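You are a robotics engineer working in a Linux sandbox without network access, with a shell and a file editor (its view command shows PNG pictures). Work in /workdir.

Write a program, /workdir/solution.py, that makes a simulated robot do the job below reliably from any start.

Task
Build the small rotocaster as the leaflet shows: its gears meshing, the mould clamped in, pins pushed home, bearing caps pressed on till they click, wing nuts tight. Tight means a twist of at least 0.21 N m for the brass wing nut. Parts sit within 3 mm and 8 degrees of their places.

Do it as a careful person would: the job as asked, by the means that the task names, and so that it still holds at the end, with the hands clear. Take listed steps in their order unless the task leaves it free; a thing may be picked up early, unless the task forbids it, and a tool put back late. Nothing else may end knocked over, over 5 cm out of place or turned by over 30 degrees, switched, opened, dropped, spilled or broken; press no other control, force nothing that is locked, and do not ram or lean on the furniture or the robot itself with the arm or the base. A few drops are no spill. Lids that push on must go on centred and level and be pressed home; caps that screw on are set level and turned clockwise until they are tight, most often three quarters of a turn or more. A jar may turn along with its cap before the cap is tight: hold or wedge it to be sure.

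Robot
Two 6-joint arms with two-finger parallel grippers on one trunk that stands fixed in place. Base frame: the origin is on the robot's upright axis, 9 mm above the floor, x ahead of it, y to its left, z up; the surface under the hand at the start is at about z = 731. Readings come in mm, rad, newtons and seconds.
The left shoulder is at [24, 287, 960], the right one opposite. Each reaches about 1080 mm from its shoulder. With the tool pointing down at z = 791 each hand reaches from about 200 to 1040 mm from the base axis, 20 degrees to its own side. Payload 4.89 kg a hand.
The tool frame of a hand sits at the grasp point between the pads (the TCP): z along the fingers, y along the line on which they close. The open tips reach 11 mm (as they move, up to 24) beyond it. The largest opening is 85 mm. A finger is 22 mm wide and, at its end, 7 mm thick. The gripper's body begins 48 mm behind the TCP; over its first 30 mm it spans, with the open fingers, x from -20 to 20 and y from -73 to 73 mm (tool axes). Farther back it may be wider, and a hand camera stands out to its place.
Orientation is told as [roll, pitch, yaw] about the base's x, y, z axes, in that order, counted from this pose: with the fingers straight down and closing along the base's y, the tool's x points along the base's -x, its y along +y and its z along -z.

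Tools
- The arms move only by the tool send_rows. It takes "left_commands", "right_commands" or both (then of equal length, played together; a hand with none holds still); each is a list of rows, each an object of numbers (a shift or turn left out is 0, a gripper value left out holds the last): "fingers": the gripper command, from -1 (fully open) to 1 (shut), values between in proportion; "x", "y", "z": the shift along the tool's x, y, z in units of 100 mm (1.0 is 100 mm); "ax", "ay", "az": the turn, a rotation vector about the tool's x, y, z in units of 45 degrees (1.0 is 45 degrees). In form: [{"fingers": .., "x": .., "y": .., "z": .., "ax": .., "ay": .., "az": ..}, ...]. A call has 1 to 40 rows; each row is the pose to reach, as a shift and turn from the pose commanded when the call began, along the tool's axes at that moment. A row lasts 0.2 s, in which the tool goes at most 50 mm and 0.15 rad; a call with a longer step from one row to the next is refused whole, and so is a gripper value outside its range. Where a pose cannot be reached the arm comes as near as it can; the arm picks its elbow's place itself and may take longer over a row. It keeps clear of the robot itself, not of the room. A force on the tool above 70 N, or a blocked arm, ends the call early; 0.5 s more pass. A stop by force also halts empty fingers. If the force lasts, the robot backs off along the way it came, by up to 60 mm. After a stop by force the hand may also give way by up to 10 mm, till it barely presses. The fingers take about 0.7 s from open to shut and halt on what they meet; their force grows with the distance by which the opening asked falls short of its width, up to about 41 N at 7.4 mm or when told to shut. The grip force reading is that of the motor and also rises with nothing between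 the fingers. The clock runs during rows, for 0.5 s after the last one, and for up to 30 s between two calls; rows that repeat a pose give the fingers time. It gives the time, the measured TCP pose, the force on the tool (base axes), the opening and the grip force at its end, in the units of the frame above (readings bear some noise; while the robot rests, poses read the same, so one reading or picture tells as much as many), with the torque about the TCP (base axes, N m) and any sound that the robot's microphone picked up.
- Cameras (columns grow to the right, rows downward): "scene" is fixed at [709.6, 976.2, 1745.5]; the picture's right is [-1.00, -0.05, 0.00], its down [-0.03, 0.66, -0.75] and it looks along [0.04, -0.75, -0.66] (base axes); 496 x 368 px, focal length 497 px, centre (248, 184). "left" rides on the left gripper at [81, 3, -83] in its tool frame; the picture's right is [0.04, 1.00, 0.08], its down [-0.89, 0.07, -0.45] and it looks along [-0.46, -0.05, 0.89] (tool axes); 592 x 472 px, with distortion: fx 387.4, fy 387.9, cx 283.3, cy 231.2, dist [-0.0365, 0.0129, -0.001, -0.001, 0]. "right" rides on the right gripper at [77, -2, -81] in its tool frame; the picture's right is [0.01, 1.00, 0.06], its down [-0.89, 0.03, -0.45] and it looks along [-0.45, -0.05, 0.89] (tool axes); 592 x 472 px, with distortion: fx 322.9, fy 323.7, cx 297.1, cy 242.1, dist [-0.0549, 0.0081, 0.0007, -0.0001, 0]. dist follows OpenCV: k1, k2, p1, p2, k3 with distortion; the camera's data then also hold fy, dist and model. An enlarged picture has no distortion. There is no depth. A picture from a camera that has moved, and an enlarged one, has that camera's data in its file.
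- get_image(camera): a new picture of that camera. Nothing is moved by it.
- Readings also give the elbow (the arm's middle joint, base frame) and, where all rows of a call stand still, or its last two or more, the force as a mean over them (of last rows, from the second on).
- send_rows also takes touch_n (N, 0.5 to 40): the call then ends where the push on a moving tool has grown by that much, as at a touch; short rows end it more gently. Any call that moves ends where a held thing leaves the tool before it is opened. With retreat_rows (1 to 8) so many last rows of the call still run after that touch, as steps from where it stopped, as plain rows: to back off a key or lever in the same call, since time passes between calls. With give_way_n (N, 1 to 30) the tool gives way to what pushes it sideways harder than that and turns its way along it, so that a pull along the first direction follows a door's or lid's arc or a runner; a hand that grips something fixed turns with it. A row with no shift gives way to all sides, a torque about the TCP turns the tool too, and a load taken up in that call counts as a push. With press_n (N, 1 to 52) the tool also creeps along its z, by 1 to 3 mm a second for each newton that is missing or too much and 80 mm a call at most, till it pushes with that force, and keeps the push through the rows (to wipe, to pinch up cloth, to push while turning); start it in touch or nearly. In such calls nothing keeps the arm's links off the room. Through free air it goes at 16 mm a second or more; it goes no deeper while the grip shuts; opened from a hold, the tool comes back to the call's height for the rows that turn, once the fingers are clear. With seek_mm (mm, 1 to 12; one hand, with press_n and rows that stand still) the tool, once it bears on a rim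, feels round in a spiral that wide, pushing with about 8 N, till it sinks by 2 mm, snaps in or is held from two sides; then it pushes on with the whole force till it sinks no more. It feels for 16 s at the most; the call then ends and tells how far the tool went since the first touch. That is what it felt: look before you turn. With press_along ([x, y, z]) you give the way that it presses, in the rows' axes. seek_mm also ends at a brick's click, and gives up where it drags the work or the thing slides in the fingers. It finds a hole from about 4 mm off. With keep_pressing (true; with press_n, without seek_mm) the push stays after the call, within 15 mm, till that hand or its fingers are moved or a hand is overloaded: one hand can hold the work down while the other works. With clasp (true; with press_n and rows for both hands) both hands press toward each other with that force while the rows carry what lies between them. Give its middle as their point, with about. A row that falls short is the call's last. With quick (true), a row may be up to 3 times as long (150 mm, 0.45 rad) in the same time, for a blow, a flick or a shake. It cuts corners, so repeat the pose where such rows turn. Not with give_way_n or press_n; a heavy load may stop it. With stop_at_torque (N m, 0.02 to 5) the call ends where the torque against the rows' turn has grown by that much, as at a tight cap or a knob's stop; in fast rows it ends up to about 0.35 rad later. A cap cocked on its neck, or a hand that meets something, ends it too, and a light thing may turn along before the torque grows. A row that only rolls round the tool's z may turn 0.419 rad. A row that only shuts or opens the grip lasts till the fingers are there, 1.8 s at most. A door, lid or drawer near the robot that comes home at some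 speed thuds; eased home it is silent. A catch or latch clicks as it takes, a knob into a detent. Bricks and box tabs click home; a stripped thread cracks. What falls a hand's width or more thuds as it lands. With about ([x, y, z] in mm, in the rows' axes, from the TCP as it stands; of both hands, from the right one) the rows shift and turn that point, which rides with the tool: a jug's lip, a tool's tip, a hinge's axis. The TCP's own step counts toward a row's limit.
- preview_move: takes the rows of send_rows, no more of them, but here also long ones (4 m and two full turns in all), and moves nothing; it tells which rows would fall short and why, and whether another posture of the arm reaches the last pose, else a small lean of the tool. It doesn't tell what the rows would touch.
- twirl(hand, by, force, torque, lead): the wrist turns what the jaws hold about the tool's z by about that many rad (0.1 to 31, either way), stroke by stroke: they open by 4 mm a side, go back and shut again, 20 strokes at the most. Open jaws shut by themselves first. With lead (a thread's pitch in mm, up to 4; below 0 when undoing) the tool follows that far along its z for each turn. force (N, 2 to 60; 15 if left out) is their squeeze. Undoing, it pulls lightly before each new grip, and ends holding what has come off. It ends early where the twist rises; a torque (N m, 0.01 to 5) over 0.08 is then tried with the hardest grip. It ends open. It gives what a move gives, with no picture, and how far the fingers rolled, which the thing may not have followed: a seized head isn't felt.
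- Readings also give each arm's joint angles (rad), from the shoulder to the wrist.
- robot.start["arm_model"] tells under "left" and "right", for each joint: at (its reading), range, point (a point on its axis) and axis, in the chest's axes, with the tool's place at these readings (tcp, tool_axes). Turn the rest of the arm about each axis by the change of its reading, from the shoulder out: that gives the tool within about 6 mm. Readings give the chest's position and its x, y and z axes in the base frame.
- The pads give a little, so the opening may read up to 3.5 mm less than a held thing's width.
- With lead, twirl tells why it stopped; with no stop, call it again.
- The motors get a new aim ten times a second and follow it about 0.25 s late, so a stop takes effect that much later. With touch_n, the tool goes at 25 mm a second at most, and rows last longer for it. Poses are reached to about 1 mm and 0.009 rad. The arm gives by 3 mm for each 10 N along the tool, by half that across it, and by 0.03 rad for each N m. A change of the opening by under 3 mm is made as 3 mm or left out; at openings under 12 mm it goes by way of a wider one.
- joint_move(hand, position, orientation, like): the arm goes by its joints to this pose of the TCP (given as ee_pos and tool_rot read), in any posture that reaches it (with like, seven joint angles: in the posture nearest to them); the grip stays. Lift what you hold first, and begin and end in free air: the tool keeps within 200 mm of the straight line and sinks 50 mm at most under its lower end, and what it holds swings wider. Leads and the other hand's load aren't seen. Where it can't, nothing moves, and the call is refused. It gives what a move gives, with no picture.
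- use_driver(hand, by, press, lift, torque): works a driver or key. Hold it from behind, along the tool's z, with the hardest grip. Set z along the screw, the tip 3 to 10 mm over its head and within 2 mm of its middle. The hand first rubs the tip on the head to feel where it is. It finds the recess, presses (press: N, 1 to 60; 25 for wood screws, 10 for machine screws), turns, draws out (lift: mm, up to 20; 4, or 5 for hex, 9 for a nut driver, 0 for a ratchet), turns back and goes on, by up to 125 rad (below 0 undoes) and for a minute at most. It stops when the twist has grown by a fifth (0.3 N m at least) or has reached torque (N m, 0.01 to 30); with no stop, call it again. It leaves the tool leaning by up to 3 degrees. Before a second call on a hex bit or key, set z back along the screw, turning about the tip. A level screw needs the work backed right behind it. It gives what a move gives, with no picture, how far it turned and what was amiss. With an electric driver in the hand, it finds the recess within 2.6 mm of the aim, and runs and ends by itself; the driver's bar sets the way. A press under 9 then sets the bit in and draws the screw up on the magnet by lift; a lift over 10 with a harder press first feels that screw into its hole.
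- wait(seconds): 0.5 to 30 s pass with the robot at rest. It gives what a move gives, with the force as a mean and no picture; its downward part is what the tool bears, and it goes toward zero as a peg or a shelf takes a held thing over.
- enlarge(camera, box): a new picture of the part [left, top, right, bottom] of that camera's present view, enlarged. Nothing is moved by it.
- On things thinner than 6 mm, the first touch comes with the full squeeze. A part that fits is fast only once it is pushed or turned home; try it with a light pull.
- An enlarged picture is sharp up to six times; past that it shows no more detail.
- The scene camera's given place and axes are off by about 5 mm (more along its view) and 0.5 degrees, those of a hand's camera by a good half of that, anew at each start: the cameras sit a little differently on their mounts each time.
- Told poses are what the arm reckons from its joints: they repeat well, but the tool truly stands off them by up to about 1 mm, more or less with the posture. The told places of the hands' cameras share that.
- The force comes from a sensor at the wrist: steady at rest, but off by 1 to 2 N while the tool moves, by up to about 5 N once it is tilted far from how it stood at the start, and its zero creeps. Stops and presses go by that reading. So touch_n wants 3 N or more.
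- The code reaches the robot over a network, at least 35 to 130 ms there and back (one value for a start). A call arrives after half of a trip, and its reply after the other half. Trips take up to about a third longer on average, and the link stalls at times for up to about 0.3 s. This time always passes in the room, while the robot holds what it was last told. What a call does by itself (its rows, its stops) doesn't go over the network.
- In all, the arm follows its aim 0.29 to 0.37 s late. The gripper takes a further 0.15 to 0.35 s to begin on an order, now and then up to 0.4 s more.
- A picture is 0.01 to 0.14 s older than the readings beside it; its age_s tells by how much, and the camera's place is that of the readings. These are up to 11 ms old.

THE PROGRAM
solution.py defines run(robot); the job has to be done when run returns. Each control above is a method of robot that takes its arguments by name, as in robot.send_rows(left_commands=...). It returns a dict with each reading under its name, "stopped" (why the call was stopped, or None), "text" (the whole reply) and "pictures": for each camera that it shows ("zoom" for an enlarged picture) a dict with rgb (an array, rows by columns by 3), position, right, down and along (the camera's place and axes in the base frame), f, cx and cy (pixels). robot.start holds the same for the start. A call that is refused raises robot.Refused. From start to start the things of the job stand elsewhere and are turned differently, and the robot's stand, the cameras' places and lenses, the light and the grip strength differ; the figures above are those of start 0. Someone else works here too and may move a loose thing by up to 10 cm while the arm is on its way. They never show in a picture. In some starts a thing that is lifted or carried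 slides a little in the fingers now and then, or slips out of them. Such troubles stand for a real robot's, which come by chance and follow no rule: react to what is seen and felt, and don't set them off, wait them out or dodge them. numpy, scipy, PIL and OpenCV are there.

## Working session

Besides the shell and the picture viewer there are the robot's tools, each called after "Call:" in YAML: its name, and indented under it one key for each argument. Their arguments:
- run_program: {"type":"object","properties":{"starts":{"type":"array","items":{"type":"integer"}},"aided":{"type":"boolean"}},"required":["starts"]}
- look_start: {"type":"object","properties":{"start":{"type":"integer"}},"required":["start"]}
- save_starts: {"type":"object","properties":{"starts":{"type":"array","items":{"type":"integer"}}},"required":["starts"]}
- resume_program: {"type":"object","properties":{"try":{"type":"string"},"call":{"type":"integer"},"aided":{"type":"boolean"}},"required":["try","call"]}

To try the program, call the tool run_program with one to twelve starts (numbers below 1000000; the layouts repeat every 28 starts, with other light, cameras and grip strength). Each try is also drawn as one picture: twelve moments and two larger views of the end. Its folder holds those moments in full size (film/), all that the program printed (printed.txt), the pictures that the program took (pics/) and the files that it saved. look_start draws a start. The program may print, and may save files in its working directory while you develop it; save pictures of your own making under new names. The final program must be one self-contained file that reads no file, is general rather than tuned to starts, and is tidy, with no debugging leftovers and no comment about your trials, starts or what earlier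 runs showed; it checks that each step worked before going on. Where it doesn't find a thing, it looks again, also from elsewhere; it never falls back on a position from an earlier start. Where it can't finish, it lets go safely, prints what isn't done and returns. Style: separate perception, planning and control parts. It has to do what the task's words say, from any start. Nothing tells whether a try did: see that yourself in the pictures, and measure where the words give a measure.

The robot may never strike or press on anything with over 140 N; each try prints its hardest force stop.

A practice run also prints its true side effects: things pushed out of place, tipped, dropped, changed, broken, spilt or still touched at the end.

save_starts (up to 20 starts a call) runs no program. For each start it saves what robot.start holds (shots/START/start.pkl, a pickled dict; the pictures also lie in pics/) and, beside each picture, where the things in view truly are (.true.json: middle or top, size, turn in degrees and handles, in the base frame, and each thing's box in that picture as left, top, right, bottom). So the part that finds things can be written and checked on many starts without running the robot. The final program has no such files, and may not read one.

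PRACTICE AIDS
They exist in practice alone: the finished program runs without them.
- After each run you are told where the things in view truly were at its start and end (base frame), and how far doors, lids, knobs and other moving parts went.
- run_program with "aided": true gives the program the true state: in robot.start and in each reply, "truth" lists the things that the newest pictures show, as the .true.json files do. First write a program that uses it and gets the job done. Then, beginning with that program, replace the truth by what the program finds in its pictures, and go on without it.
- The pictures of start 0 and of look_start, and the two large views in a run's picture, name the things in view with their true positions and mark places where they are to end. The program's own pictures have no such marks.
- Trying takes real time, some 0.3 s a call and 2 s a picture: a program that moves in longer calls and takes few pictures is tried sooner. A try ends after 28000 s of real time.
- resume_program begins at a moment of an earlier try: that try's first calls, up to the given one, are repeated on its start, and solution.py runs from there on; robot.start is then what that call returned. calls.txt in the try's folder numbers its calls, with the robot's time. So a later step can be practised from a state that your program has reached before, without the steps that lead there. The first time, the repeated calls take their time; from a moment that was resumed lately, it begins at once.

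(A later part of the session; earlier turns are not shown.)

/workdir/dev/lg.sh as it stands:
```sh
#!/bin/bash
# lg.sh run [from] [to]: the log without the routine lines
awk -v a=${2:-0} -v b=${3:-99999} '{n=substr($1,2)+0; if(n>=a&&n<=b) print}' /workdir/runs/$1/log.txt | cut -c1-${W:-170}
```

Call:
run_program:
  starts: [173,174,175,176,177,178,179,180,181,182,183,184]

```text
start 173: the program ran to its end; ended at 1879 s after 1160 calls; force stops 0; side effects: none; picture: runs/046_start173/film.png
truly, at the start (base frame, mm): caster base middle [873.0, -34.0, 774.0], turned -92.0 degrees; caster upright middle [926.0, -463.0, 808.0], turned 12.0 degrees; locking pin middle [641.0, 154.0, 757.0], turned -86.0 degrees; loading rest middle [848.0, -373.0, 800.0], turned -9.0 degrees; caster upright middle [951.0, -257.0, 808.0], turned -165.0 degrees; locking pin middle [644.0, -5.0, 757.0], turned -82.0 degrees; loading rest middle [898.0, -307.0, 800.0], turned 14.0 degrees; outer frame middle [844.0, 240.0, 765.0], turned 7.0 degrees; inner frame middle [700.0, -340.0, 782.0], turned 164.0 degrees; trial mould middle [758.0, -543.0, 770.0], turned -67.0 degrees; clamp bar middle [741.0, 23.0, 754.0], turned -12.0 degrees; caster crank middle [832.0, 408.0, 759.0], turned 71.0 degrees; long bearing cap middle [659.0, -111.0, 756.0], turned 167.0 degrees; long bearing cap middle [690.0, 376.0, 756.0], turned 122.0 degrees; short bearing cap middle [834.0, -252.0, 756.0], turned -116.0 degrees; short bearing cap middle [999.0, 1.0, 756.0], turned -100.0 degrees
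truly, at the end (base frame, mm): caster base middle [794.0, -48.0, 774.0], turned -88.0 degrees; caster upright middle [798.0, -185.0, 827.0], turned 92.0 degrees; locking pin middle [790.0, 103.0, 786.0], turned 9.0 degrees; loading rest middle [793.0, 0.0, 809.0], turned -88.0 degrees; caster upright middle [790.0, 90.0, 827.0], turned -88.0 degrees; locking pin middle [799.0, -199.0, 786.0], turned 10.0 degrees; loading rest middle [796.0, -95.0, 809.0], turned 92.0 degrees; outer frame middle [782.0, -40.0, 876.0], turned 92.0 degrees; inner frame middle [781.0, -50.0, 894.0], turned 92.0 degrees; trial mould middle [793.0, -46.0, 888.0], turned 92.0 degrees; clamp bar middle [793.0, -51.0, 915.0], turned -88.0 degrees; caster crank middle [816.0, 126.0, 869.0], turned -178.0 degrees; long bearing cap middle [798.0, -186.0, 885.0], turned -89.0 degrees; long bearing cap middle [790.0, 90.0, 885.0], turned 92.0 degrees; short bearing cap middle [725.0, -52.0, 891.0], turned -88.0 degrees; short bearing cap middle [862.0, -47.0, 891.0], turned -88.0 degrees
The rotocaster is built.
calls 1160 t 1879 real 3198 setbacks 2

start 174: the program ran to its end; ended at 2533 s after 1534 calls; force stops 0; side effects: none; picture: runs/046_start174/film.png
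truly, at the start (base frame, mm): caster base middle [871.0, 27.0, 764.0], turned -92.0 degrees; caster upright middle [1002.0, -196.0, 801.0], turned -97.0 degrees; locking pin middle [715.0, 478.0, 745.0], turned 83.0 degrees; loading rest middle [860.0, -310.0, 792.0], turned 4.0 degrees; caster upright middle [890.0, -201.0, 801.0], turned 12.0 degrees; locking pin middle [696.0, 161.0, 745.0], turned 95.0 degrees; loading rest middle [1021.0, -357.0, 792.0], turned 18.0 degrees; outer frame middle [743.0, 319.0, 753.0], turned 2.0 degrees; inner frame middle [705.0, -276.0, 773.0], turned -75.0 degrees; trial mould middle [750.0, -425.0, 759.0], turned 122.0 degrees; clamp bar middle [640.0, -118.0, 742.0], turned 51.0 degrees; caster crank middle [914.0, 486.0, 747.0], turned 61.0 degrees; long bearing cap middle [621.0, 40.0, 744.0], turned 38.0 degrees; long bearing cap middle [629.0, 167.0, 744.0], turned -7.0 degrees; short bearing cap middle [694.0, -39.0, 744.0], turned 20.0 degrees; short bearing cap middle [611.0, 451.0, 744.0], turned -81.0 degrees
truly, at the end (base frame, mm): caster base middle [703.0, 1.0, 764.0], turned -80.0 degrees; caster upright middle [729.0, -147.0, 822.0], turned -80.0 degrees; locking pin middle [674.0, 164.0, 777.0], turned -179.0 degrees; loading rest middle [712.0, -50.0, 801.0], turned 100.0 degrees; caster upright middle [676.0, 149.0, 822.0], turned 100.0 degrees; locking pin middle [733.0, -162.0, 777.0], turned -178.0 degrees; loading rest middle [693.0, 52.0, 801.0], turned 100.0 degrees; outer frame middle [688.0, 8.0, 875.0], turned 100.0 degrees; inner frame middle [688.0, -3.0, 894.0], turned 100.0 degrees; trial mould middle [701.0, 3.0, 888.0], turned 100.0 degrees; clamp bar middle [701.0, -2.0, 918.0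], turned 100.0 degrees; caster crank middle [699.0, 193.0, 867.0], turned -170.0 degrees; long bearing cap middle [676.0, 149.0, 885.0], turned -80.0 degrees; long bearing cap middle [729.0, -147.0, 885.0], turned -80.0 degrees; short bearing cap middle [629.0, -13.0, 891.0], turned -79.0 degrees; short bearing cap middle [775.0, 13.0, 891.0], turned -80.0 degrees
The rotocaster is built.
calls 1534 t 2533 real 4967 setbacks 1

start 175: the program ran to its end; ended at 1861 s after 994 calls; force stops 0; side effects: none; picture: runs/046_start175/film.png
truly, at the start (base frame, mm): caster base middle [896.0, -66.0, 764.0], turned 94.0 degrees; caster upright middle [626.0, -239.0, 800.0], turned -114.0 degrees; locking pin middle [748.0, 63.0, 746.0], turned -101.0 degrees; loading rest middle [973.0, -387.0, 791.0], turned 21.0 degrees; caster upright middle [961.0, -270.0, 800.0], turned 124.0 degrees; locking pin middle [757.0, -196.0, 746.0], turned -100.0 degrees; loading rest middle [851.0, -372.0, 791.0], turned 13.0 degrees; outer frame middle [840.0, 240.0, 754.0], turned 10.0 degrees; inner frame middle [703.0, -357.0, 772.0], turned 11.0 degrees; trial mould middle [647.0, -578.0, 760.0], turned 102.0 degrees; clamp bar middle [665.0, -145.0, 743.0], turned -44.0 degrees; caster crank middle [839.0, 377.0, 748.0], turned 67.0 degrees; long bearing cap middle [658.0, 275.0, 745.0], turned -4.0 degrees; long bearing cap middle [648.0, 18.0, 745.0], turned -10.0 degrees; short bearing cap middle [709.0, -30.0, 745.0], turned -101.0 degrees; short bearing cap middle [711.0, -227.0, 745.0], turned 73.0 degrees
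truly, at the end (base frame, mm): caster base middle [741.0, -54.0, 764.0], turned 80.0 degrees; caster upright middle [765.0, 89.0, 820.0], turned -101.0 degrees; locking pin middle [768.0, 104.0, 776.0], turned -9.0 degrees; loading rest middle [731.0, -103.0, 800.0], turned 80.0 degrees; caster upright middle [715.0, -197.0, 820.0], turned 80.0 degrees; locking pin middle [713.0, -211.0, 776.0], turned -2.0 degrees; loading rest middle [749.0, -4.0, 800.0], turned 80.0 degrees; outer frame middle [730.0, -44.0, 871.0], turned 80.0 degrees; inner frame middle [726.0, -53.0, 890.0], turned 80.0 degrees; trial mould middle [740.0, -51.0, 883.0], turned 80.0 degrees; clamp bar middle [738.0, -55.0, 912.0], turned 80.0 degrees; caster crank middle [802.0, 121.0, 863.0], turned 170.0 degrees; long bearing cap middle [765.0, 89.0, 881.0], turned -100.0 degrees; long bearing cap middle [715.0, -198.0, 881.0], turned -100.0 degrees; short bearing cap middle [669.0, -43.0, 887.0], turned -100.0 degrees; short bearing cap middle [811.0, -68.0, 886.0], turned 80.0 degrees
The rotocaster is built.
calls 994 t 1861 real 2482 setbacks 2

start 176: the program ran to its end; ended at 2330 s after 1367 calls; force stops 0; side effects: none; picture: runs/046_start176/film.png
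truly, at the start (base frame, mm): caster base middle [882.0, -81.0, 774.0], turned -93.0 degrees; caster upright middle [885.0, -306.0, 810.0], turned 30.0 degrees; locking pin middle [660.0, 85.0, 756.0], turned -64.0 degrees; loading rest middle [798.0, -391.0, 801.0], turned -13.0 degrees; caster upright middle [1081.0, -391.0, 810.0], turned -145.0 degrees; locking pin middle [734.0, -8.0, 756.0], turned -8.0 degrees; loading rest middle [866.0, -432.0, 801.0], turned -16.0 degrees; outer frame middle [825.0, 227.0, 764.0], turned -4.0 degrees; inner frame middle [680.0, -350.0, 782.0], turned 116.0 degrees; trial mould middle [651.0, -542.0, 770.0], turned 142.0 degrees; clamp bar middle [651.0, -191.0, 753.0], turned 0.0 degrees; caster crank middle [992.0, 395.0, 758.0], turned 15.0 degrees; long bearing cap middle [705.0, 61.0, 755.0], turned 10.0 degrees; long bearing cap middle [647.0, -28.0, 755.0], turned 158.0 degrees; short bearing cap middle [699.0, -139.0, 755.0], turned -8.0 degrees; brass wing nut middle [807.0, 464.0, 754.0], turned -106.0 degrees
truly, at the end (base frame, mm): caster base middle [722.0, -78.0, 774.0], turned -94.0 degrees; caster upright middle [731.0, 67.0, 829.0], turned 86.0 degrees; locking pin middle [711.0, -237.0, 786.0], turned -176.0 degrees; loading rest middle [718.0, -128.0, 810.0], turned -94.0 degrees; caster upright middle [712.0, -223.0, 830.0], turned -94.0 degrees; locking pin middle [733.0, 82.0, 786.0], turned -11.0 degrees; loading rest middle [725.0, -28.0, 810.0], turned -94.0 degrees; outer frame middle [710.0, -70.0, 881.0], turned 86.0 degrees; inner frame middle [708.0, -80.0, 900.0], turned 86.0 degrees; trial mould middle [721.0, -77.0, 893.0], turned 87.0 degrees; clamp bar middle [721.0, -82.0,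 922.0], turned -94.0 degrees; caster crank middle [736.0, 228.0, 789.0], turned 91.0 degrees; long bearing cap middle [731.0, 67.0, 891.0], turned -93.0 degrees; long bearing cap middle [712.0, -225.0, 891.0], turned 86.0 degrees; short bearing cap middle [649.0, -76.0, 896.0], turned -94.0 degrees; short bearing cap middle [793.0, -86.0, 897.0], turned -94.0 degrees
Stopped: there is no clear way for the left arm.
Not done: fit the crank, check the machine.
calls 1367 t 2330 real 4116 setbacks 12

start 177: the program ran to its end; ended at 2403 s after 1320 calls; force stops 0; side effects: none; picture: runs/046_start177/film.png
truly, at the start (base frame, mm): caster base middle [913.0, 190.0, 767.0], turned -91.0 degrees; caster upright middle [764.0, -18.0, 803.0], turned 98.0 degrees; locking pin middle [663.0, -9.0, 749.0], turned -80.0 degrees; loading rest middle [835.0, -172.0, 795.0], turned -17.0 degrees; caster upright middle [1003.0, -140.0, 803.0], turned 162.0 degrees; locking pin middle [1004.0, -46.0, 749.0], turned -123.0 degrees; loading rest middle [890.0, -237.0, 795.0], turned -4.0 degrees; outer frame middle [782.0, 471.0, 757.0], turned 1.0 degrees; inner frame middle [694.0, -180.0, 776.0], turned 138.0 degrees; trial mould middle [782.0, -403.0, 763.0], turned 179.0 degrees; clamp bar middle [661.0, 115.0, 746.0], turned -13.0 degrees; caster crank middle [788.0, 620.0, 751.0], turned 98.0 degrees; long bearing cap middle [739.0, 227.0, 748.0], turned 16.0 degrees; long bearing cap middle [683.0, 305.0, 748.0], turned 5.0 degrees; short bearing cap middle [778.0, 305.0, 748.0], turned 108.0 degrees; short bearing cap middle [711.0, 654.0, 748.0], turned 138.0 degrees
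truly, at the end (base frame, mm): caster base middle [723.0, 153.0, 767.0], turned -91.0 degrees; caster upright middle [724.0, 297.0, 823.0], turned 89.0 degrees; locking pin middle [725.0, 312.0, 780.0], turned 170.0 degrees; loading rest middle [724.0, 203.0, 803.0], turned -91.0 degrees; caster upright middle [721.0, 8.0, 823.0], turned 89.0 degrees; locking pin middle [722.0, -7.0, 780.0], turned 172.0 degrees; loading rest middle [722.0, 103.0, 803.0], turned -91.0 degrees; outer frame middle [711.0, 163.0, 875.0], turned 89.0 degrees; inner frame middle [708.0, 153.0, 893.0], turned 89.0 degrees; trial mould middle [721.0, 156.0, 887.0], turned 89.0 degrees; clamp bar middle [722.0, 152.0, 915.0], turned -92.0 degrees; caster crank middle [754.0, 336.0, 867.0], turned 179.0 degrees; long bearing cap middle [721.0, 8.0, 884.0], turned 90.0 degrees; long bearing cap middle [724.0, 297.0, 884.0], turned 89.0 degrees; short bearing cap middle [650.0, 153.0, 890.0], turned 90.0 degrees; short bearing cap middle [794.0, 151.0, 890.0], turned 89.0 degrees
The rotocaster is built.
calls 1320 t 2403 real 3381 setbacks 13

start 178: the program ran to its end; ended at 1895 s after 1020 calls; force stops 0; side effects: none; picture: runs/046_start178/film.png
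truly, at the start (base frame, mm): caster base middle [894.0, 28.0, 757.0], turned -83.0 degrees; caster upright middle [971.0, -257.0, 791.0], turned 179.0 degrees; locking pin middle [708.0, -153.0, 740.0], turned 145.0 degrees; loading rest middle [863.0, -384.0, 783.0], turned 10.0 degrees; caster upright middle [675.0, -436.0, 791.0], turned 127.0 degrees; locking pin middle [646.0, 28.0, 740.0], turned -89.0 degrees; loading rest middle [904.0, -310.0, 783.0], turned 37.0 degrees; outer frame middle [746.0, 287.0, 747.0], turned 11.0 degrees; inner frame middle [750.0, -311.0, 765.0], turned -3.0 degrees; trial mould middle [900.0, -568.0, 753.0], turned 23.0 degrees; clamp bar middle [641.0, -111.0, 737.0], turned 15.0 degrees; caster crank middle [679.0, 465.0, 742.0], turned 58.0 degrees; long bearing cap middle [704.0, 77.0, 739.0], turned 78.0 degrees; long bearing cap middle [733.0, -31.0, 739.0], turned 23.0 degrees; short bearing cap middle [609.0, 56.0, 739.0], turned -125.0 degrees; short bearing cap middle [626.0, 397.0, 739.0], turned -97.0 degrees
truly, at the end (base frame, mm): caster base middle [705.0, -1.0, 757.0], turned -85.0 degrees; caster upright middle [717.0, -140.0, 811.0], turned -85.0 degrees; locking pin middle [692.0, 151.0, 769.0], turned 177.0 degrees; loading rest middle [709.0, -50.0, 792.0], turned 95.0 degrees; caster upright middle [693.0, 138.0, 811.0], turned -85.0 degrees; locking pin middle [719.0, -154.0, 769.0], turned 13.0 degrees; loading rest middle [701.0, 48.0, 792.0], turned 95.0 degrees; outer frame middle [692.0, 6.0, 861.0], turned 95.0 degrees; inner frame middle [691.0, -3.0, 879.0], turned 95.0 degrees; trial mould middle [704.0, 1.0, 872.0], turned 95.0 degrees; clamp bar middle [704.0, -3.0, 900.0], turned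 95.0 degrees; caster crank middle [718.0, 177.0, 852.0], turned -175.0 degrees; long bearing cap middle [693.0, 137.0, 870.0], turned 96.0 degrees; long bearing cap middle [717.0, -140.0, 869.0], turned 95.0 degrees; short bearing cap middle [773.0, 4.0, 875.0], turned -85.0 degrees; short bearing cap middle [636.0, -8.0, 875.0], turned -85.0 degrees
The rotocaster is built.
calls 1020 t 1895 real 2588 setbacks 4

start 179: the program ran to its end; ended at 2431 s after 1325 calls; force stops 0; side effects: none; picture: runs/046_start179/film.png
truly, at the start (base frame, mm): caster base middle [899.0, 139.0, 769.0], turned -91.0 degrees; caster upright middle [737.0, -73.0, 804.0], turned -133.0 degrees; locking pin middle [614.0, 88.0, 751.0], turned -113.0 degrees; loading rest middle [850.0, -224.0, 795.0], turned -7.0 degrees; caster upright middle [857.0, -101.0, 804.0], turned 6.0 degrees; locking pin middle [613.0, 248.0, 751.0], turned 77.0 degrees; loading rest middle [987.0, -234.0, 795.0], turned 6.0 degrees; outer frame middle [770.0, 409.0, 759.0], turned 6.0 degrees; inner frame middle [704.0, -250.0, 777.0], turned 28.0 degrees; trial mould middle [835.0, -396.0, 765.0], turned -167.0 degrees; clamp bar middle [655.0, -5.0, 748.0], turned -44.0 degrees; caster crank middle [816.0, 569.0, 753.0], turned 99.0 degrees; long bearing cap middle [680.0, 96.0, 750.0], turned -12.0 degrees; long bearing cap middle [750.0, 70.0, 750.0], turned -57.0 degrees; short bearing cap middle [984.0, -110.0, 750.0], turned -24.0 degrees; short bearing cap middle [754.0, 208.0, 750.0], turned -175.0 degrees
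truly, at the end (base frame, mm): caster base middle [715.0, 79.0, 769.0], turned -78.0 degrees; caster upright middle [686.0, 216.0, 823.0], turned -78.0 degrees; locking pin middle [748.0, -72.0, 781.0], turned 4.0 degrees; loading rest middle [725.0, 31.0, 804.0], turned -78.0 degrees; caster upright middle [745.0, -58.0, 823.0], turned -78.0 degrees; locking pin middle [683.0, 231.0, 781.0], turned 5.0 degrees; loading rest middle [706.0, 127.0, 804.0], turned -78.0 degrees; outer frame middle [702.0, 85.0, 873.0], turned 102.0 degrees; inner frame middle [702.0, 76.0, 891.0], turned 102.0 degrees; trial mould middle [713.0, 81.0, 885.0], turned 102.0 degrees; clamp bar middle [715.0, 77.0, 913.0], turned -78.0 degrees; caster crank middle [707.0, 259.0, 865.0], turned -168.0 degrees; long bearing cap middle [686.0, 216.0, 882.0], turned 102.0 degrees; long bearing cap middle [745.0, -58.0, 882.0], turned 102.0 degrees; short bearing cap middle [647.0, 64.0, 888.0], turned -78.0 degrees; short bearing cap middle [783.0, 93.0, 888.0], turned -78.0 degrees
The rotocaster is built.
calls 1325 t 2431 real 3239 setbacks 10

start 180: the program ran to its end; ended at 1773 s after 954 calls; force stops 0; side effects: none; picture: runs/046_start180/film.png
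truly, at the start (base frame, mm): caster base middle [901.0, -45.0, 774.0], turned -102.0 degrees; caster upright middle [915.0, -302.0, 811.0], turned -37.0 degrees; locking pin middle [636.0, -36.0, 756.0], turned -95.0 degrees; loading rest middle [771.0, -399.0, 803.0], turned 12.0 degrees; caster upright middle [1026.0, -398.0, 811.0], turned 73.0 degrees; locking pin middle [755.0, 60.0, 756.0], turned 133.0 degrees; loading rest middle [831.0, -402.0, 803.0], turned -1.0 degrees; outer frame middle [807.0, 261.0, 764.0], turned -3.0 degrees; inner frame middle [653.0, -388.0, 783.0], turned 2.0 degrees; trial mould middle [679.0, -566.0, 770.0], turned 175.0 degrees; clamp bar middle [619.0, -148.0, 753.0], turned -6.0 degrees; caster crank middle [760.0, 426.0, 758.0], turned 23.0 degrees; long bearing cap middle [703.0, -48.0, 755.0], turned 129.0 degrees; long bearing cap middle [686.0, 83.0, 755.0], turned -179.0 degrees; short bearing cap middle [696.0, -109.0, 755.0], turned 68.0 degrees; short bearing cap middle [886.0, 453.0, 755.0], turned -110.0 degrees
truly, at the end (base frame, mm): caster base middle [781.0, -75.0, 774.0], turned -106.0 degrees; caster upright middle [822.0, 70.0, 832.0], turned 74.0 degrees; locking pin middle [736.0, -235.0, 787.0], turned 171.0 degrees; loading rest middle [796.0, -25.0, 812.0], turned 74.0 degrees; caster upright middle [741.0, -220.0, 832.0], turned 74.0 degrees; locking pin middle [826.0, 84.0, 787.0], turned 172.0 degrees; loading rest middle [768.0, -125.0, 812.0], turned 74.0 degrees; outer frame middle [772.0, -63.0, 886.0], turned 74.0 degrees; inner frame middle [768.0, -73.0, 905.0], turned 74.0 degrees; trial mould middle [782.0, -74.0, 898.0], turned 74.0 degrees; clamp bar middle [781.0, -77.0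, 928.0], turned -107.0 degrees; caster crank middle [862.0, 100.0, 877.0], turned 164.0 degrees; long bearing cap middle [741.0, -220.0, 895.0], turned 74.0 degrees; long bearing cap middle [822.0, 70.0, 895.0], turned 75.0 degrees; short bearing cap middle [852.0, -96.0, 901.0], turned 74.0 degrees; short bearing cap middle [709.0, -56.0, 901.0], turned -105.0 degrees
The rotocaster is built.
calls 954 t 1773 real 2283 setbacks 3

start 181: the program ran to its end; ended at 1762 s after 990 calls; force stops 0; side effects: none; picture: runs/046_start181/film.png
truly, at the start (base frame, mm): caster base middle [869.0, -34.0, 774.0], turned -95.0 degrees; caster upright middle [979.0, -493.0, 808.0], turned 10.0 degrees; locking pin middle [648.0, 123.0, 757.0], turned -87.0 degrees; loading rest middle [749.0, -443.0, 800.0], turned -16.0 degrees; caster upright middle [918.0, -264.0, 808.0], turned 154.0 degrees; locking pin middle [705.0, 120.0, 757.0], turned 20.0 degrees; loading rest middle [843.0, -421.0, 800.0], turned 11.0 degrees; outer frame middle [794.0, 283.0, 765.0], turned -7.0 degrees; inner frame middle [632.0, -339.0, 782.0], turned -11.0 degrees; trial mould middle [1092.0, -329.0, 770.0], turned 10.0 degrees; clamp bar middle [628.0, -113.0, 755.0], turned -57.0 degrees; caster crank middle [840.0, 426.0, 759.0], turned 19.0 degrees; long bearing cap middle [722.0, -137.0, 756.0], turned -107.0 degrees; long bearing cap middle [666.0, 41.0, 756.0], turned 21.0 degrees; short bearing cap middle [732.0, -75.0, 756.0], turned 143.0 degrees; short bearing cap middle [739.0, 0.0, 756.0], turned 95.0 degrees
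truly, at the end (base frame, mm): caster base middle [761.0, -74.0, 774.0], turned -105.0 degrees; caster upright middle [726.0, -205.0, 826.0], turned 75.0 degrees; locking pin middle [722.0, -219.0, 786.0], turned 172.0 degrees; loading rest middle [749.0, -120.0, 808.0], turned -105.0 degrees; caster upright middle [795.0, 57.0, 826.0], turned -105.0 degrees; locking pin middle [798.0, 70.0, 786.0], turned -22.0 degrees; loading rest middle [773.0, -29.0, 808.0], turned 75.0 degrees; outer frame middle [752.0, -61.0, 875.0], turned 75.0 degrees; inner frame middle [749.0, -70.0, 892.0], turned 75.0 degrees; trial mould middle [762.0, -70.0, 886.0], turned 76.0 degrees; clamp bar middle [762.0, -74.0, 913.0], turned -105.0 degrees; caster crank middle [831.0, 86.0, 867.0], turned 165.0 degrees; long bearing cap middle [795.0, 57.0, 884.0], turned -105.0 degrees; long bearing cap middle [726.0, -205.0, 884.0], turned 75.0 degrees; short bearing cap middle [826.0, -90.0, 889.0], turned 75.0 degrees; short bearing cap middle [696.0, -56.0, 889.0], turned -105.0 degrees
The rotocaster is built.
calls 990 t 1762 real 2552 setbacks 3

start 182: the program ran to its end; ended at 2197 s after 1251 calls; force stops 0; side effects: none; picture: runs/046_start182/film.png
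truly, at the start (base frame, mm): caster base middle [890.0, -37.0, 765.0], turned -73.0 degrees; caster upright middle [729.0, -116.0, 803.0], turned -136.0 degrees; locking pin middle [709.0, 33.0, 746.0], turned -106.0 degrees; loading rest middle [901.0, -437.0, 794.0], turned -4.0 degrees; caster upright middle [922.0, -261.0, 803.0], turned -92.0 degrees; locking pin middle [648.0, 87.0, 746.0], turned -103.0 degrees; loading rest middle [987.0, -392.0, 794.0], turned -5.0 degrees; outer frame middle [762.0, 253.0, 755.0], turned -166.0 degrees; inner frame middle [762.0, -372.0, 774.0], turned -82.0 degrees; trial mould middle [829.0, -573.0, 761.0], turned -179.0 degrees; clamp bar middle [650.0, -170.0, 743.0], turned 24.0 degrees; caster crank middle [791.0, 405.0, 749.0], turned 43.0 degrees; long bearing cap middle [659.0, -38.0, 745.0], turned -164.0 degrees; long bearing cap middle [742.0, -45.0, 745.0], turned 102.0 degrees; short bearing cap middle [843.0, 484.0, 745.0], turned 3.0 degrees; short bearing cap middle [762.0, -262.0, 745.0], turned 5.0 degrees
truly, at the end (base frame, mm): caster base middle [749.0, -59.0, 765.0], turned -83.0 degrees; caster upright middle [768.0, -209.0, 824.0], turned 97.0 degrees; locking pin middle [770.0, -224.0, 778.0], turned -1.0 degrees; loading rest middle [743.0, -7.0, 803.0], turned 97.0 degrees; caster upright middle [731.0, 91.0, 824.0], turned -83.0 degrees; locking pin middle [729.0, 107.0, 778.0], turned -2.0 degrees; loading rest middle [756.0, -111.0, 803.0], turned -83.0 degrees; outer frame middle [736.0, -51.0, 878.0], turned 97.0 degrees; inner frame middle [736.0, -62.0, 897.0], turned 97.0 degrees; trial mould middle [749.0, -56.0, 890.0], turned 96.0 degrees; clamp bar middle [749.0, -60.0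, 921.0], turned 96.0 degrees; caster crank middle [757.0, 135.0, 869.0], turned -173.0 degrees; long bearing cap middle [731.0, 91.0, 888.0], turned -83.0 degrees; long bearing cap middle [768.0, -209.0, 888.0], turned -83.0 degrees; short bearing cap middle [824.0, -50.0, 894.0], turned -83.0 degrees; short bearing cap middle [675.0, -69.0, 894.0], turned -83.0 degrees
The rotocaster is built.
calls 1251 t 2197 real 3411 setbacks 3

start 183: the program ran to its end; ended at 1772 s after 999 calls; force stops 0; side effects: none; picture: runs/046_start183/film.png
truly, at the start (base frame, mm): caster base middle [838.0, 25.0, 770.0], turned -86.0 degrees; caster upright middle [893.0, -174.0, 807.0], turned -91.0 degrees; locking pin middle [616.0, 165.0, 751.0], turned -116.0 degrees; loading rest middle [816.0, -318.0, 798.0], turned -1.0 degrees; caster upright middle [941.0, -306.0, 807.0], turned -17.0 degrees; locking pin middle [629.0, 53.0, 751.0], turned -96.0 degrees; loading rest middle [870.0, -303.0, 798.0], turned 9.0 degrees; outer frame middle [792.0, 316.0, 759.0], turned 1.0 degrees; inner frame middle [669.0, -312.0, 779.0], turned -18.0 degrees; trial mould middle [734.0, -461.0, 766.0], turned -69.0 degrees; clamp bar middle [608.0, -60.0, 748.0], turned -11.0 degrees; caster crank middle [932.0, 506.0, 753.0], turned 44.0 degrees; long bearing cap middle [669.0, -53.0, 750.0], turned -16.0 degrees; long bearing cap middle [675.0, 37.0, 750.0], turned 10.0 degrees; short bearing cap middle [659.0, 163.0, 750.0], turned 45.0 degrees; short bearing cap middle [694.0, -103.0, 750.0], turned 33.0 degrees
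truly, at the end (base frame, mm): caster base middle [700.0, 26.0, 770.0], turned -85.0 degrees; caster upright middle [688.0, 175.0, 827.0], turned -85.0 degrees; locking pin middle [713.0, -139.0, 783.0], turned -168.0 degrees; loading rest middle [704.0, -26.0, 807.0], turned 95.0 degrees; caster upright middle [712.0, -123.0, 827.0], turned 95.0 degrees; locking pin middle [687.0, 190.0, 783.0], turned -168.0 degrees; loading rest middle [696.0, 77.0, 807.0], turned 95.0 degrees; outer frame middle [687.0, 34.0, 881.0], turned 95.0 degrees; inner frame middle [687.0, 24.0, 900.0], turned 95.0 degrees; trial mould middle [700.0, 28.0, 893.0], turned 95.0 degrees; clamp bar middle [700.0, 24.0, 923.0], turned -86.0 degrees; caster crank middle [715.0, 217.0, 872.0], turned -175.0 degrees; long bearing cap middle [688.0, 175.0, 890.0], turned 95.0 degrees; long bearing cap middle [712.0, -124.0, 890.0], turned -86.0 degrees; short bearing cap middle [626.0, 19.0, 896.0], turned 95.0 degrees; short bearing cap middle [774.0, 31.0, 896.0], turned 94.0 degrees
The rotocaster is built.
calls 999 t 1772 real 2561 setbacks 4

start 184: the program ran to its end; ended at 1936 s after 1217 calls; force stops 0; side effects: none; picture: runs/046_start184/film.png
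truly, at the start (base frame, mm): caster base middle [960.0, -136.0, 773.0], turned 94.0 degrees; caster upright middle [816.0, -429.0, 806.0], turned 166.0 degrees; locking pin middle [695.0, -18.0, 756.0], turned -98.0 degrees; loading rest middle [955.0, -433.0, 798.0], turned 20.0 degrees; caster upright middle [785.0, -179.0, 806.0], turned 3.0 degrees; locking pin middle [655.0, -11.0, 756.0], turned -95.0 degrees; loading rest middle [888.0, -391.0, 798.0], turned -15.0 degrees; outer frame middle [857.0, 207.0, 763.0], turned -11.0 degrees; inner frame middle [723.0, -371.0, 781.0], turned -2.0 degrees; trial mould middle [907.0, -587.0, 769.0], turned 96.0 degrees; clamp bar middle [713.0, -179.0, 753.0], turned 28.0 degrees; caster crank middle [804.0, 360.0, 758.0], turned 68.0 degrees; long bearing cap middle [771.0, 11.0, 755.0], turned 94.0 degrees; long bearing cap middle [747.0, -84.0, 755.0], turned -135.0 degrees; short bearing cap middle [641.0, -114.0, 755.0], turned 104.0 degrees; short bearing cap middle [661.0, -191.0, 755.0], turned -82.0 degrees
truly, at the end (base frame, mm): caster base middle [788.0, -96.0, 773.0], turned 91.0 degrees; caster upright middle [785.0, 38.0, 825.0], turned -89.0 degrees; locking pin middle [784.0, 53.0, 784.0], turned 8.0 degrees; loading rest middle [789.0, -143.0, 807.0], turned 91.0 degrees; caster upright middle [791.0, -231.0, 825.0], turned 91.0 degrees; locking pin middle [792.0, -244.0, 784.0], turned 173.0 degrees; loading rest middle [787.0, -49.0, 807.0], turned -89.0 degrees; outer frame middle [777.0, -87.0, 873.0], turned 91.0 degrees; inner frame middle [775.0, -96.0, 890.0], turned 91.0 degrees; trial mould middle [787.0, -93.0, 884.0], turned 91.0 degrees; clamp bar middle [787.0, -96.0, 911.0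], turned 90.0 degrees; caster crank middle [812.0, 76.0, 865.0], turned -179.0 degrees; long bearing cap middle [791.0, -231.0, 882.0], turned -89.0 degrees; long bearing cap middle [785.0, 38.0, 882.0], turned 92.0 degrees; short bearing cap middle [855.0, -94.0, 887.0], turned 91.0 degrees; short bearing cap middle [721.0, -97.0, 887.0], turned -89.0 degrees
The rotocaster is built.
calls 1217 t 1936 real 3241 setbacks 3
```

```bash
cd /workdir; for s in 173 174 175 176 177 178 179 180 181 182 183 184; do echo "== $s: $(grep SETBACK runs/046_start$s/log.txt | grep -v "wing nut isn't home" | sed 's/SETBACK//; s/the //' | cut -c1-60 | tr '\n' ';')"; done; W=170 dev/lg.sh 046_start176 1240 1400 | grep -v review | head -90
```

```text
== 173: 
== 174: 
== 175: 
== 176: [684]  wing nut has slipped out of the fingers;[1282]  crank wasn't seen in its seat;[1323]  there is no clear way for left arm;[1325]  there is no clear way for left arm;[1340]  there is no clear way for right arm;[1342]  there is no clear way for left arm;[1344]  there is no clear way for right arm;[1346]  there is no clear way for left arm;[1360]  there is no clear way for left arm;[1362]  there is no clear way for left arm;[1364]  there is no clear way for left arm;[1366]  there is no clear way for left arm;
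== 177: [122]  wing nut isn't where it was;[194]  fingers didn't close properly on the pin;[211]  pin has shifted;[215]  pin has shifted;[224]  fingers didn't close properly on the pin;[291]  pin has shifted;[639]  mould has slid too far in the fingers;[658]  mould has slid too far in the fingers;[677]  mould has slid too far in the fingers;[696]  mould has slid too far in the fingers;[715]  mould has slid too far in the fingers;
== 178: [55]  fingers didn't close properly on the clamp bar;[444]  long cap's seat can't be watched;
== 179: [167]  upright has slipped out of the fingers;[299]  long cap has shifted;[323]  inner frame has slipped out of the fingers;[522]  rest isn't where it was;[568]  inner frame has slipped out of the fingers;[621]  rest has shifted;[679]  outer frame has slipped out of the fingers;[758]  long cap has shifted;
== 180: [94]  base has shifted;
== 181: [248]  rest has slipped out of the fingers;
== 182: [249]  pin has shifted;[423]  inner frame has slipped out of the fingers;[509]  clamp bar isn't where it was;
== 183: [107]  short cap isn't where it was;[154]  base has shifted;
== 184: [66]  pin has shifted;
[1240] machine 0.51 895 [ 0.07 -0.09 -0.01  0.   -0.    0.  ]
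[1240] measure! 82 w73 u70 o96 l93 i87 s88 m77 c85
[1240] seated wing nut [ 0.93 -0.    0.65] [  1.95  -1.89 -86.7 ]
[1240] == built 16 t 2056 real 3841
[1242] machine 0.65 3658 [-0.18  0.33  0.01 -0.   -0.   -0.  ]
[1244] confirm crank 0.69
[1247] grip crank left 0.17 2.37 1.5 0.28
[1248] drawn [0.31 1.6  0.24] False
[1252] machine 0.58 499 [-0.26 -2.15 -0.   -0.   -0.    0.  ]
[1252] measure! 77 c82 b80 u81 p80 o85 l94
[1252] line up [ 2.06 13.29  0.14] [1.74 1.68 0.71]
[1256] measure 84 c77 b84 u84 p84 o90 l94
[1256] line up [-0.17 -0.01  0.4 ] [ 0.51 -0.36 -0.34]
[1259] in [ 1.32 13.64  1.32]
[1263] pushed [ -1.3 -12.7  -0.2] False
[1271] pushed [ -2.5 -22.3   0. ] False
[1277]   thud
[1282] measure 74 c39 b95 u89 p34 o90 l92
[1282] SETBACK the crank wasn't seen in its seat
[1282] == built 16 t 2141 real 3951 crank
[1284] machine 0.62 1424 [-1.7  -2.93  0.01  0.   -0.    0.01]
[1291] machine 0.72 3695 [ 0.04  0.1   0.02  0.   -0.   -0.  ]
[1291] spot crank 0.69 1.62 [779.33 124.03 757.69]
[1297] stray crank 0.73 1.61 [779.4  123.88  11.25] [ 0.01 -0.   -1.  ] True
[1299] confirm crank 0.73
[1302] grip crank left 0.07 2.49 1.83 20.3
[1303] drawn [ 0.05 -0.08  0.47] False
[1309] == built 16 t 2216 real 4007 crank
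[1311] machine 0.79 836 [ 0.52 -0.94  0.    0.   -0.    0.  ]
[1317] machine 0.72 1051 [-0.03  1.3   0.    0.   -0.   -0.  ]
[1317] spot crank 0.69 1.66 [735.53 228.27 788.2 ]
[1323] stray crank 0.74 1.29 [735.51 228.17  41.93] [ 0.01 -1.    0.  ] True
[1323] no route left 18.0 -93.44 [652.13 205.92 818.8 ]
[1323] no route left 18.0 -93.44 [652.13 205.92 818.8 ]
[1323] SETBACK there is no clear way for the left arm
[1323] == built 16 t 2243 real 4033
[1325] machine 0.79 615 [ 0.54 -1.07 -0.01  0.    0.    0.  ]
[1325] no route left 18.0 -93.44 [652.13 205.92 818.8 ]
[1325] no route left 18.0 -93.44 [652.13 205.92 818.8 ]
[1325] SETBACK there is no clear way for the left arm
[1325] == built 16 t 2243 real 4036
[1327] machine 0.79 610 [ 0.07 -0.1  -0.01  0.    0.   -0.  ]
[1333] machine 0.7 1481 [-0.9   1.12 -0.    0.    0.   -0.  ]
[1333] spot crank 0.62 1.88 [735.33 228.72 787.89]
[1339] stray crank 0.67 1.52 [735.06 228.9   42.1 ] [ 0.01 -1.   -0.01] True
[1339] no route right 18.0 -95.52 [651.47 206.83 818.39]
[1340] no route right 18.0 -95.52 [651.47 206.83 818.39]
[1340] SETBACK there is no clear way for the right arm
[1340] == built 16 t 2283 real 4068
[1342] machine 0.8 609 [-0.25 -1.3  -0.    0.   -0.    0.01]
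[1342] no route left 18.0 -95.52 [651.47 206.83 818.39]
[1342] no route left 18.0 -95.52 [651.47 206.83 818.39]
[1342] SETBACK there is no clear way for the left arm
[1342] == built 16 t 2283 real 4070
[1344] machine 0.79 604 [-0.03 -0.19 -0.    0.   -0.   -0.  ]
[1344] no route right 18.0 -95.52 [651.47 206.83 818.39]
[1344] no route right 18.0 -95.52 [651.47 206.83 818.39]
[1344] SETBACK there is no clear way for the right arm
[1344] == built 16 t 2283 real 4073
[1346] machine 0.81 605 [-0.01 -0.17 -0.    0.    0.   -0.  ]
[1346] no route left 18.0 -96.5 [655.86 200.18 818.15]
[1346] no route left 18.0 -96.5 [655.86 200.18 818.15]
[1346] SETBACK there is no clear way for the left arm
[1346] == built 16 t 2283 real 4076
[1348] machine 0.81 605 [-0.06 -0.01 -0.    0.    0.   -0.  ]
[1354] machine 0.66 2238 [ 0.1   1.84  0.01  0.   -0.   -0.01]
[1354] spot crank 0.68 1.84 [735.04 228.68 788.63]
[1360] stray crank 0.69 1.6 [735.4  228.41  42.  ] [-0. -1.  0.] True
[1360] no route left 18.0 -96.73 [651.54 206.62 817.97]
[1360] no route left 18.0 -96.73 [651.54 206.62 817.97]
[1360] SETBACK there is no clear way for the left arm
[1360] == built 16 t 2323 real 4108
[1362] machine 0.76 1056 [ 0.81 -1.18 -0.01  0.    0.    0.  ]
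[1362] no route left 18.0 -96.73 [651.54 206.62 817.97]
[1362] no route left 18.0 -96.73 [651.54 206.62 817.97]
[1362] SETBACK there is no clear way for the left arm
[1362] == built 16 t 2323 real 4110
[1364] machine 0.75 1060 [ 0.1  -0.14 -0.01  0.    0.   -0.  ]
[1364] no route left 18.0 -96.73 [651.54 206.62 817.97]
[1364] no route left 18.0 -96.73 [651.54 206.62 817.97]
[1364] SETBACK there is no clear way for the left arm
[1364] == built 16 t 2323 real 4112
[1366] machine 0.76 1063 [-0.01 -0.14 -0.01  0.    0.   -0.  ]
[1366] no route left 18.0 -96.73 [651.54 206.62 817.97]
[1366] no route left 18.0 -96.73 [651.54 206.62 817.97]
[1366] SETBACK there is no clear way for the left arm
```

View /workdir/runs/046_start176/film.png

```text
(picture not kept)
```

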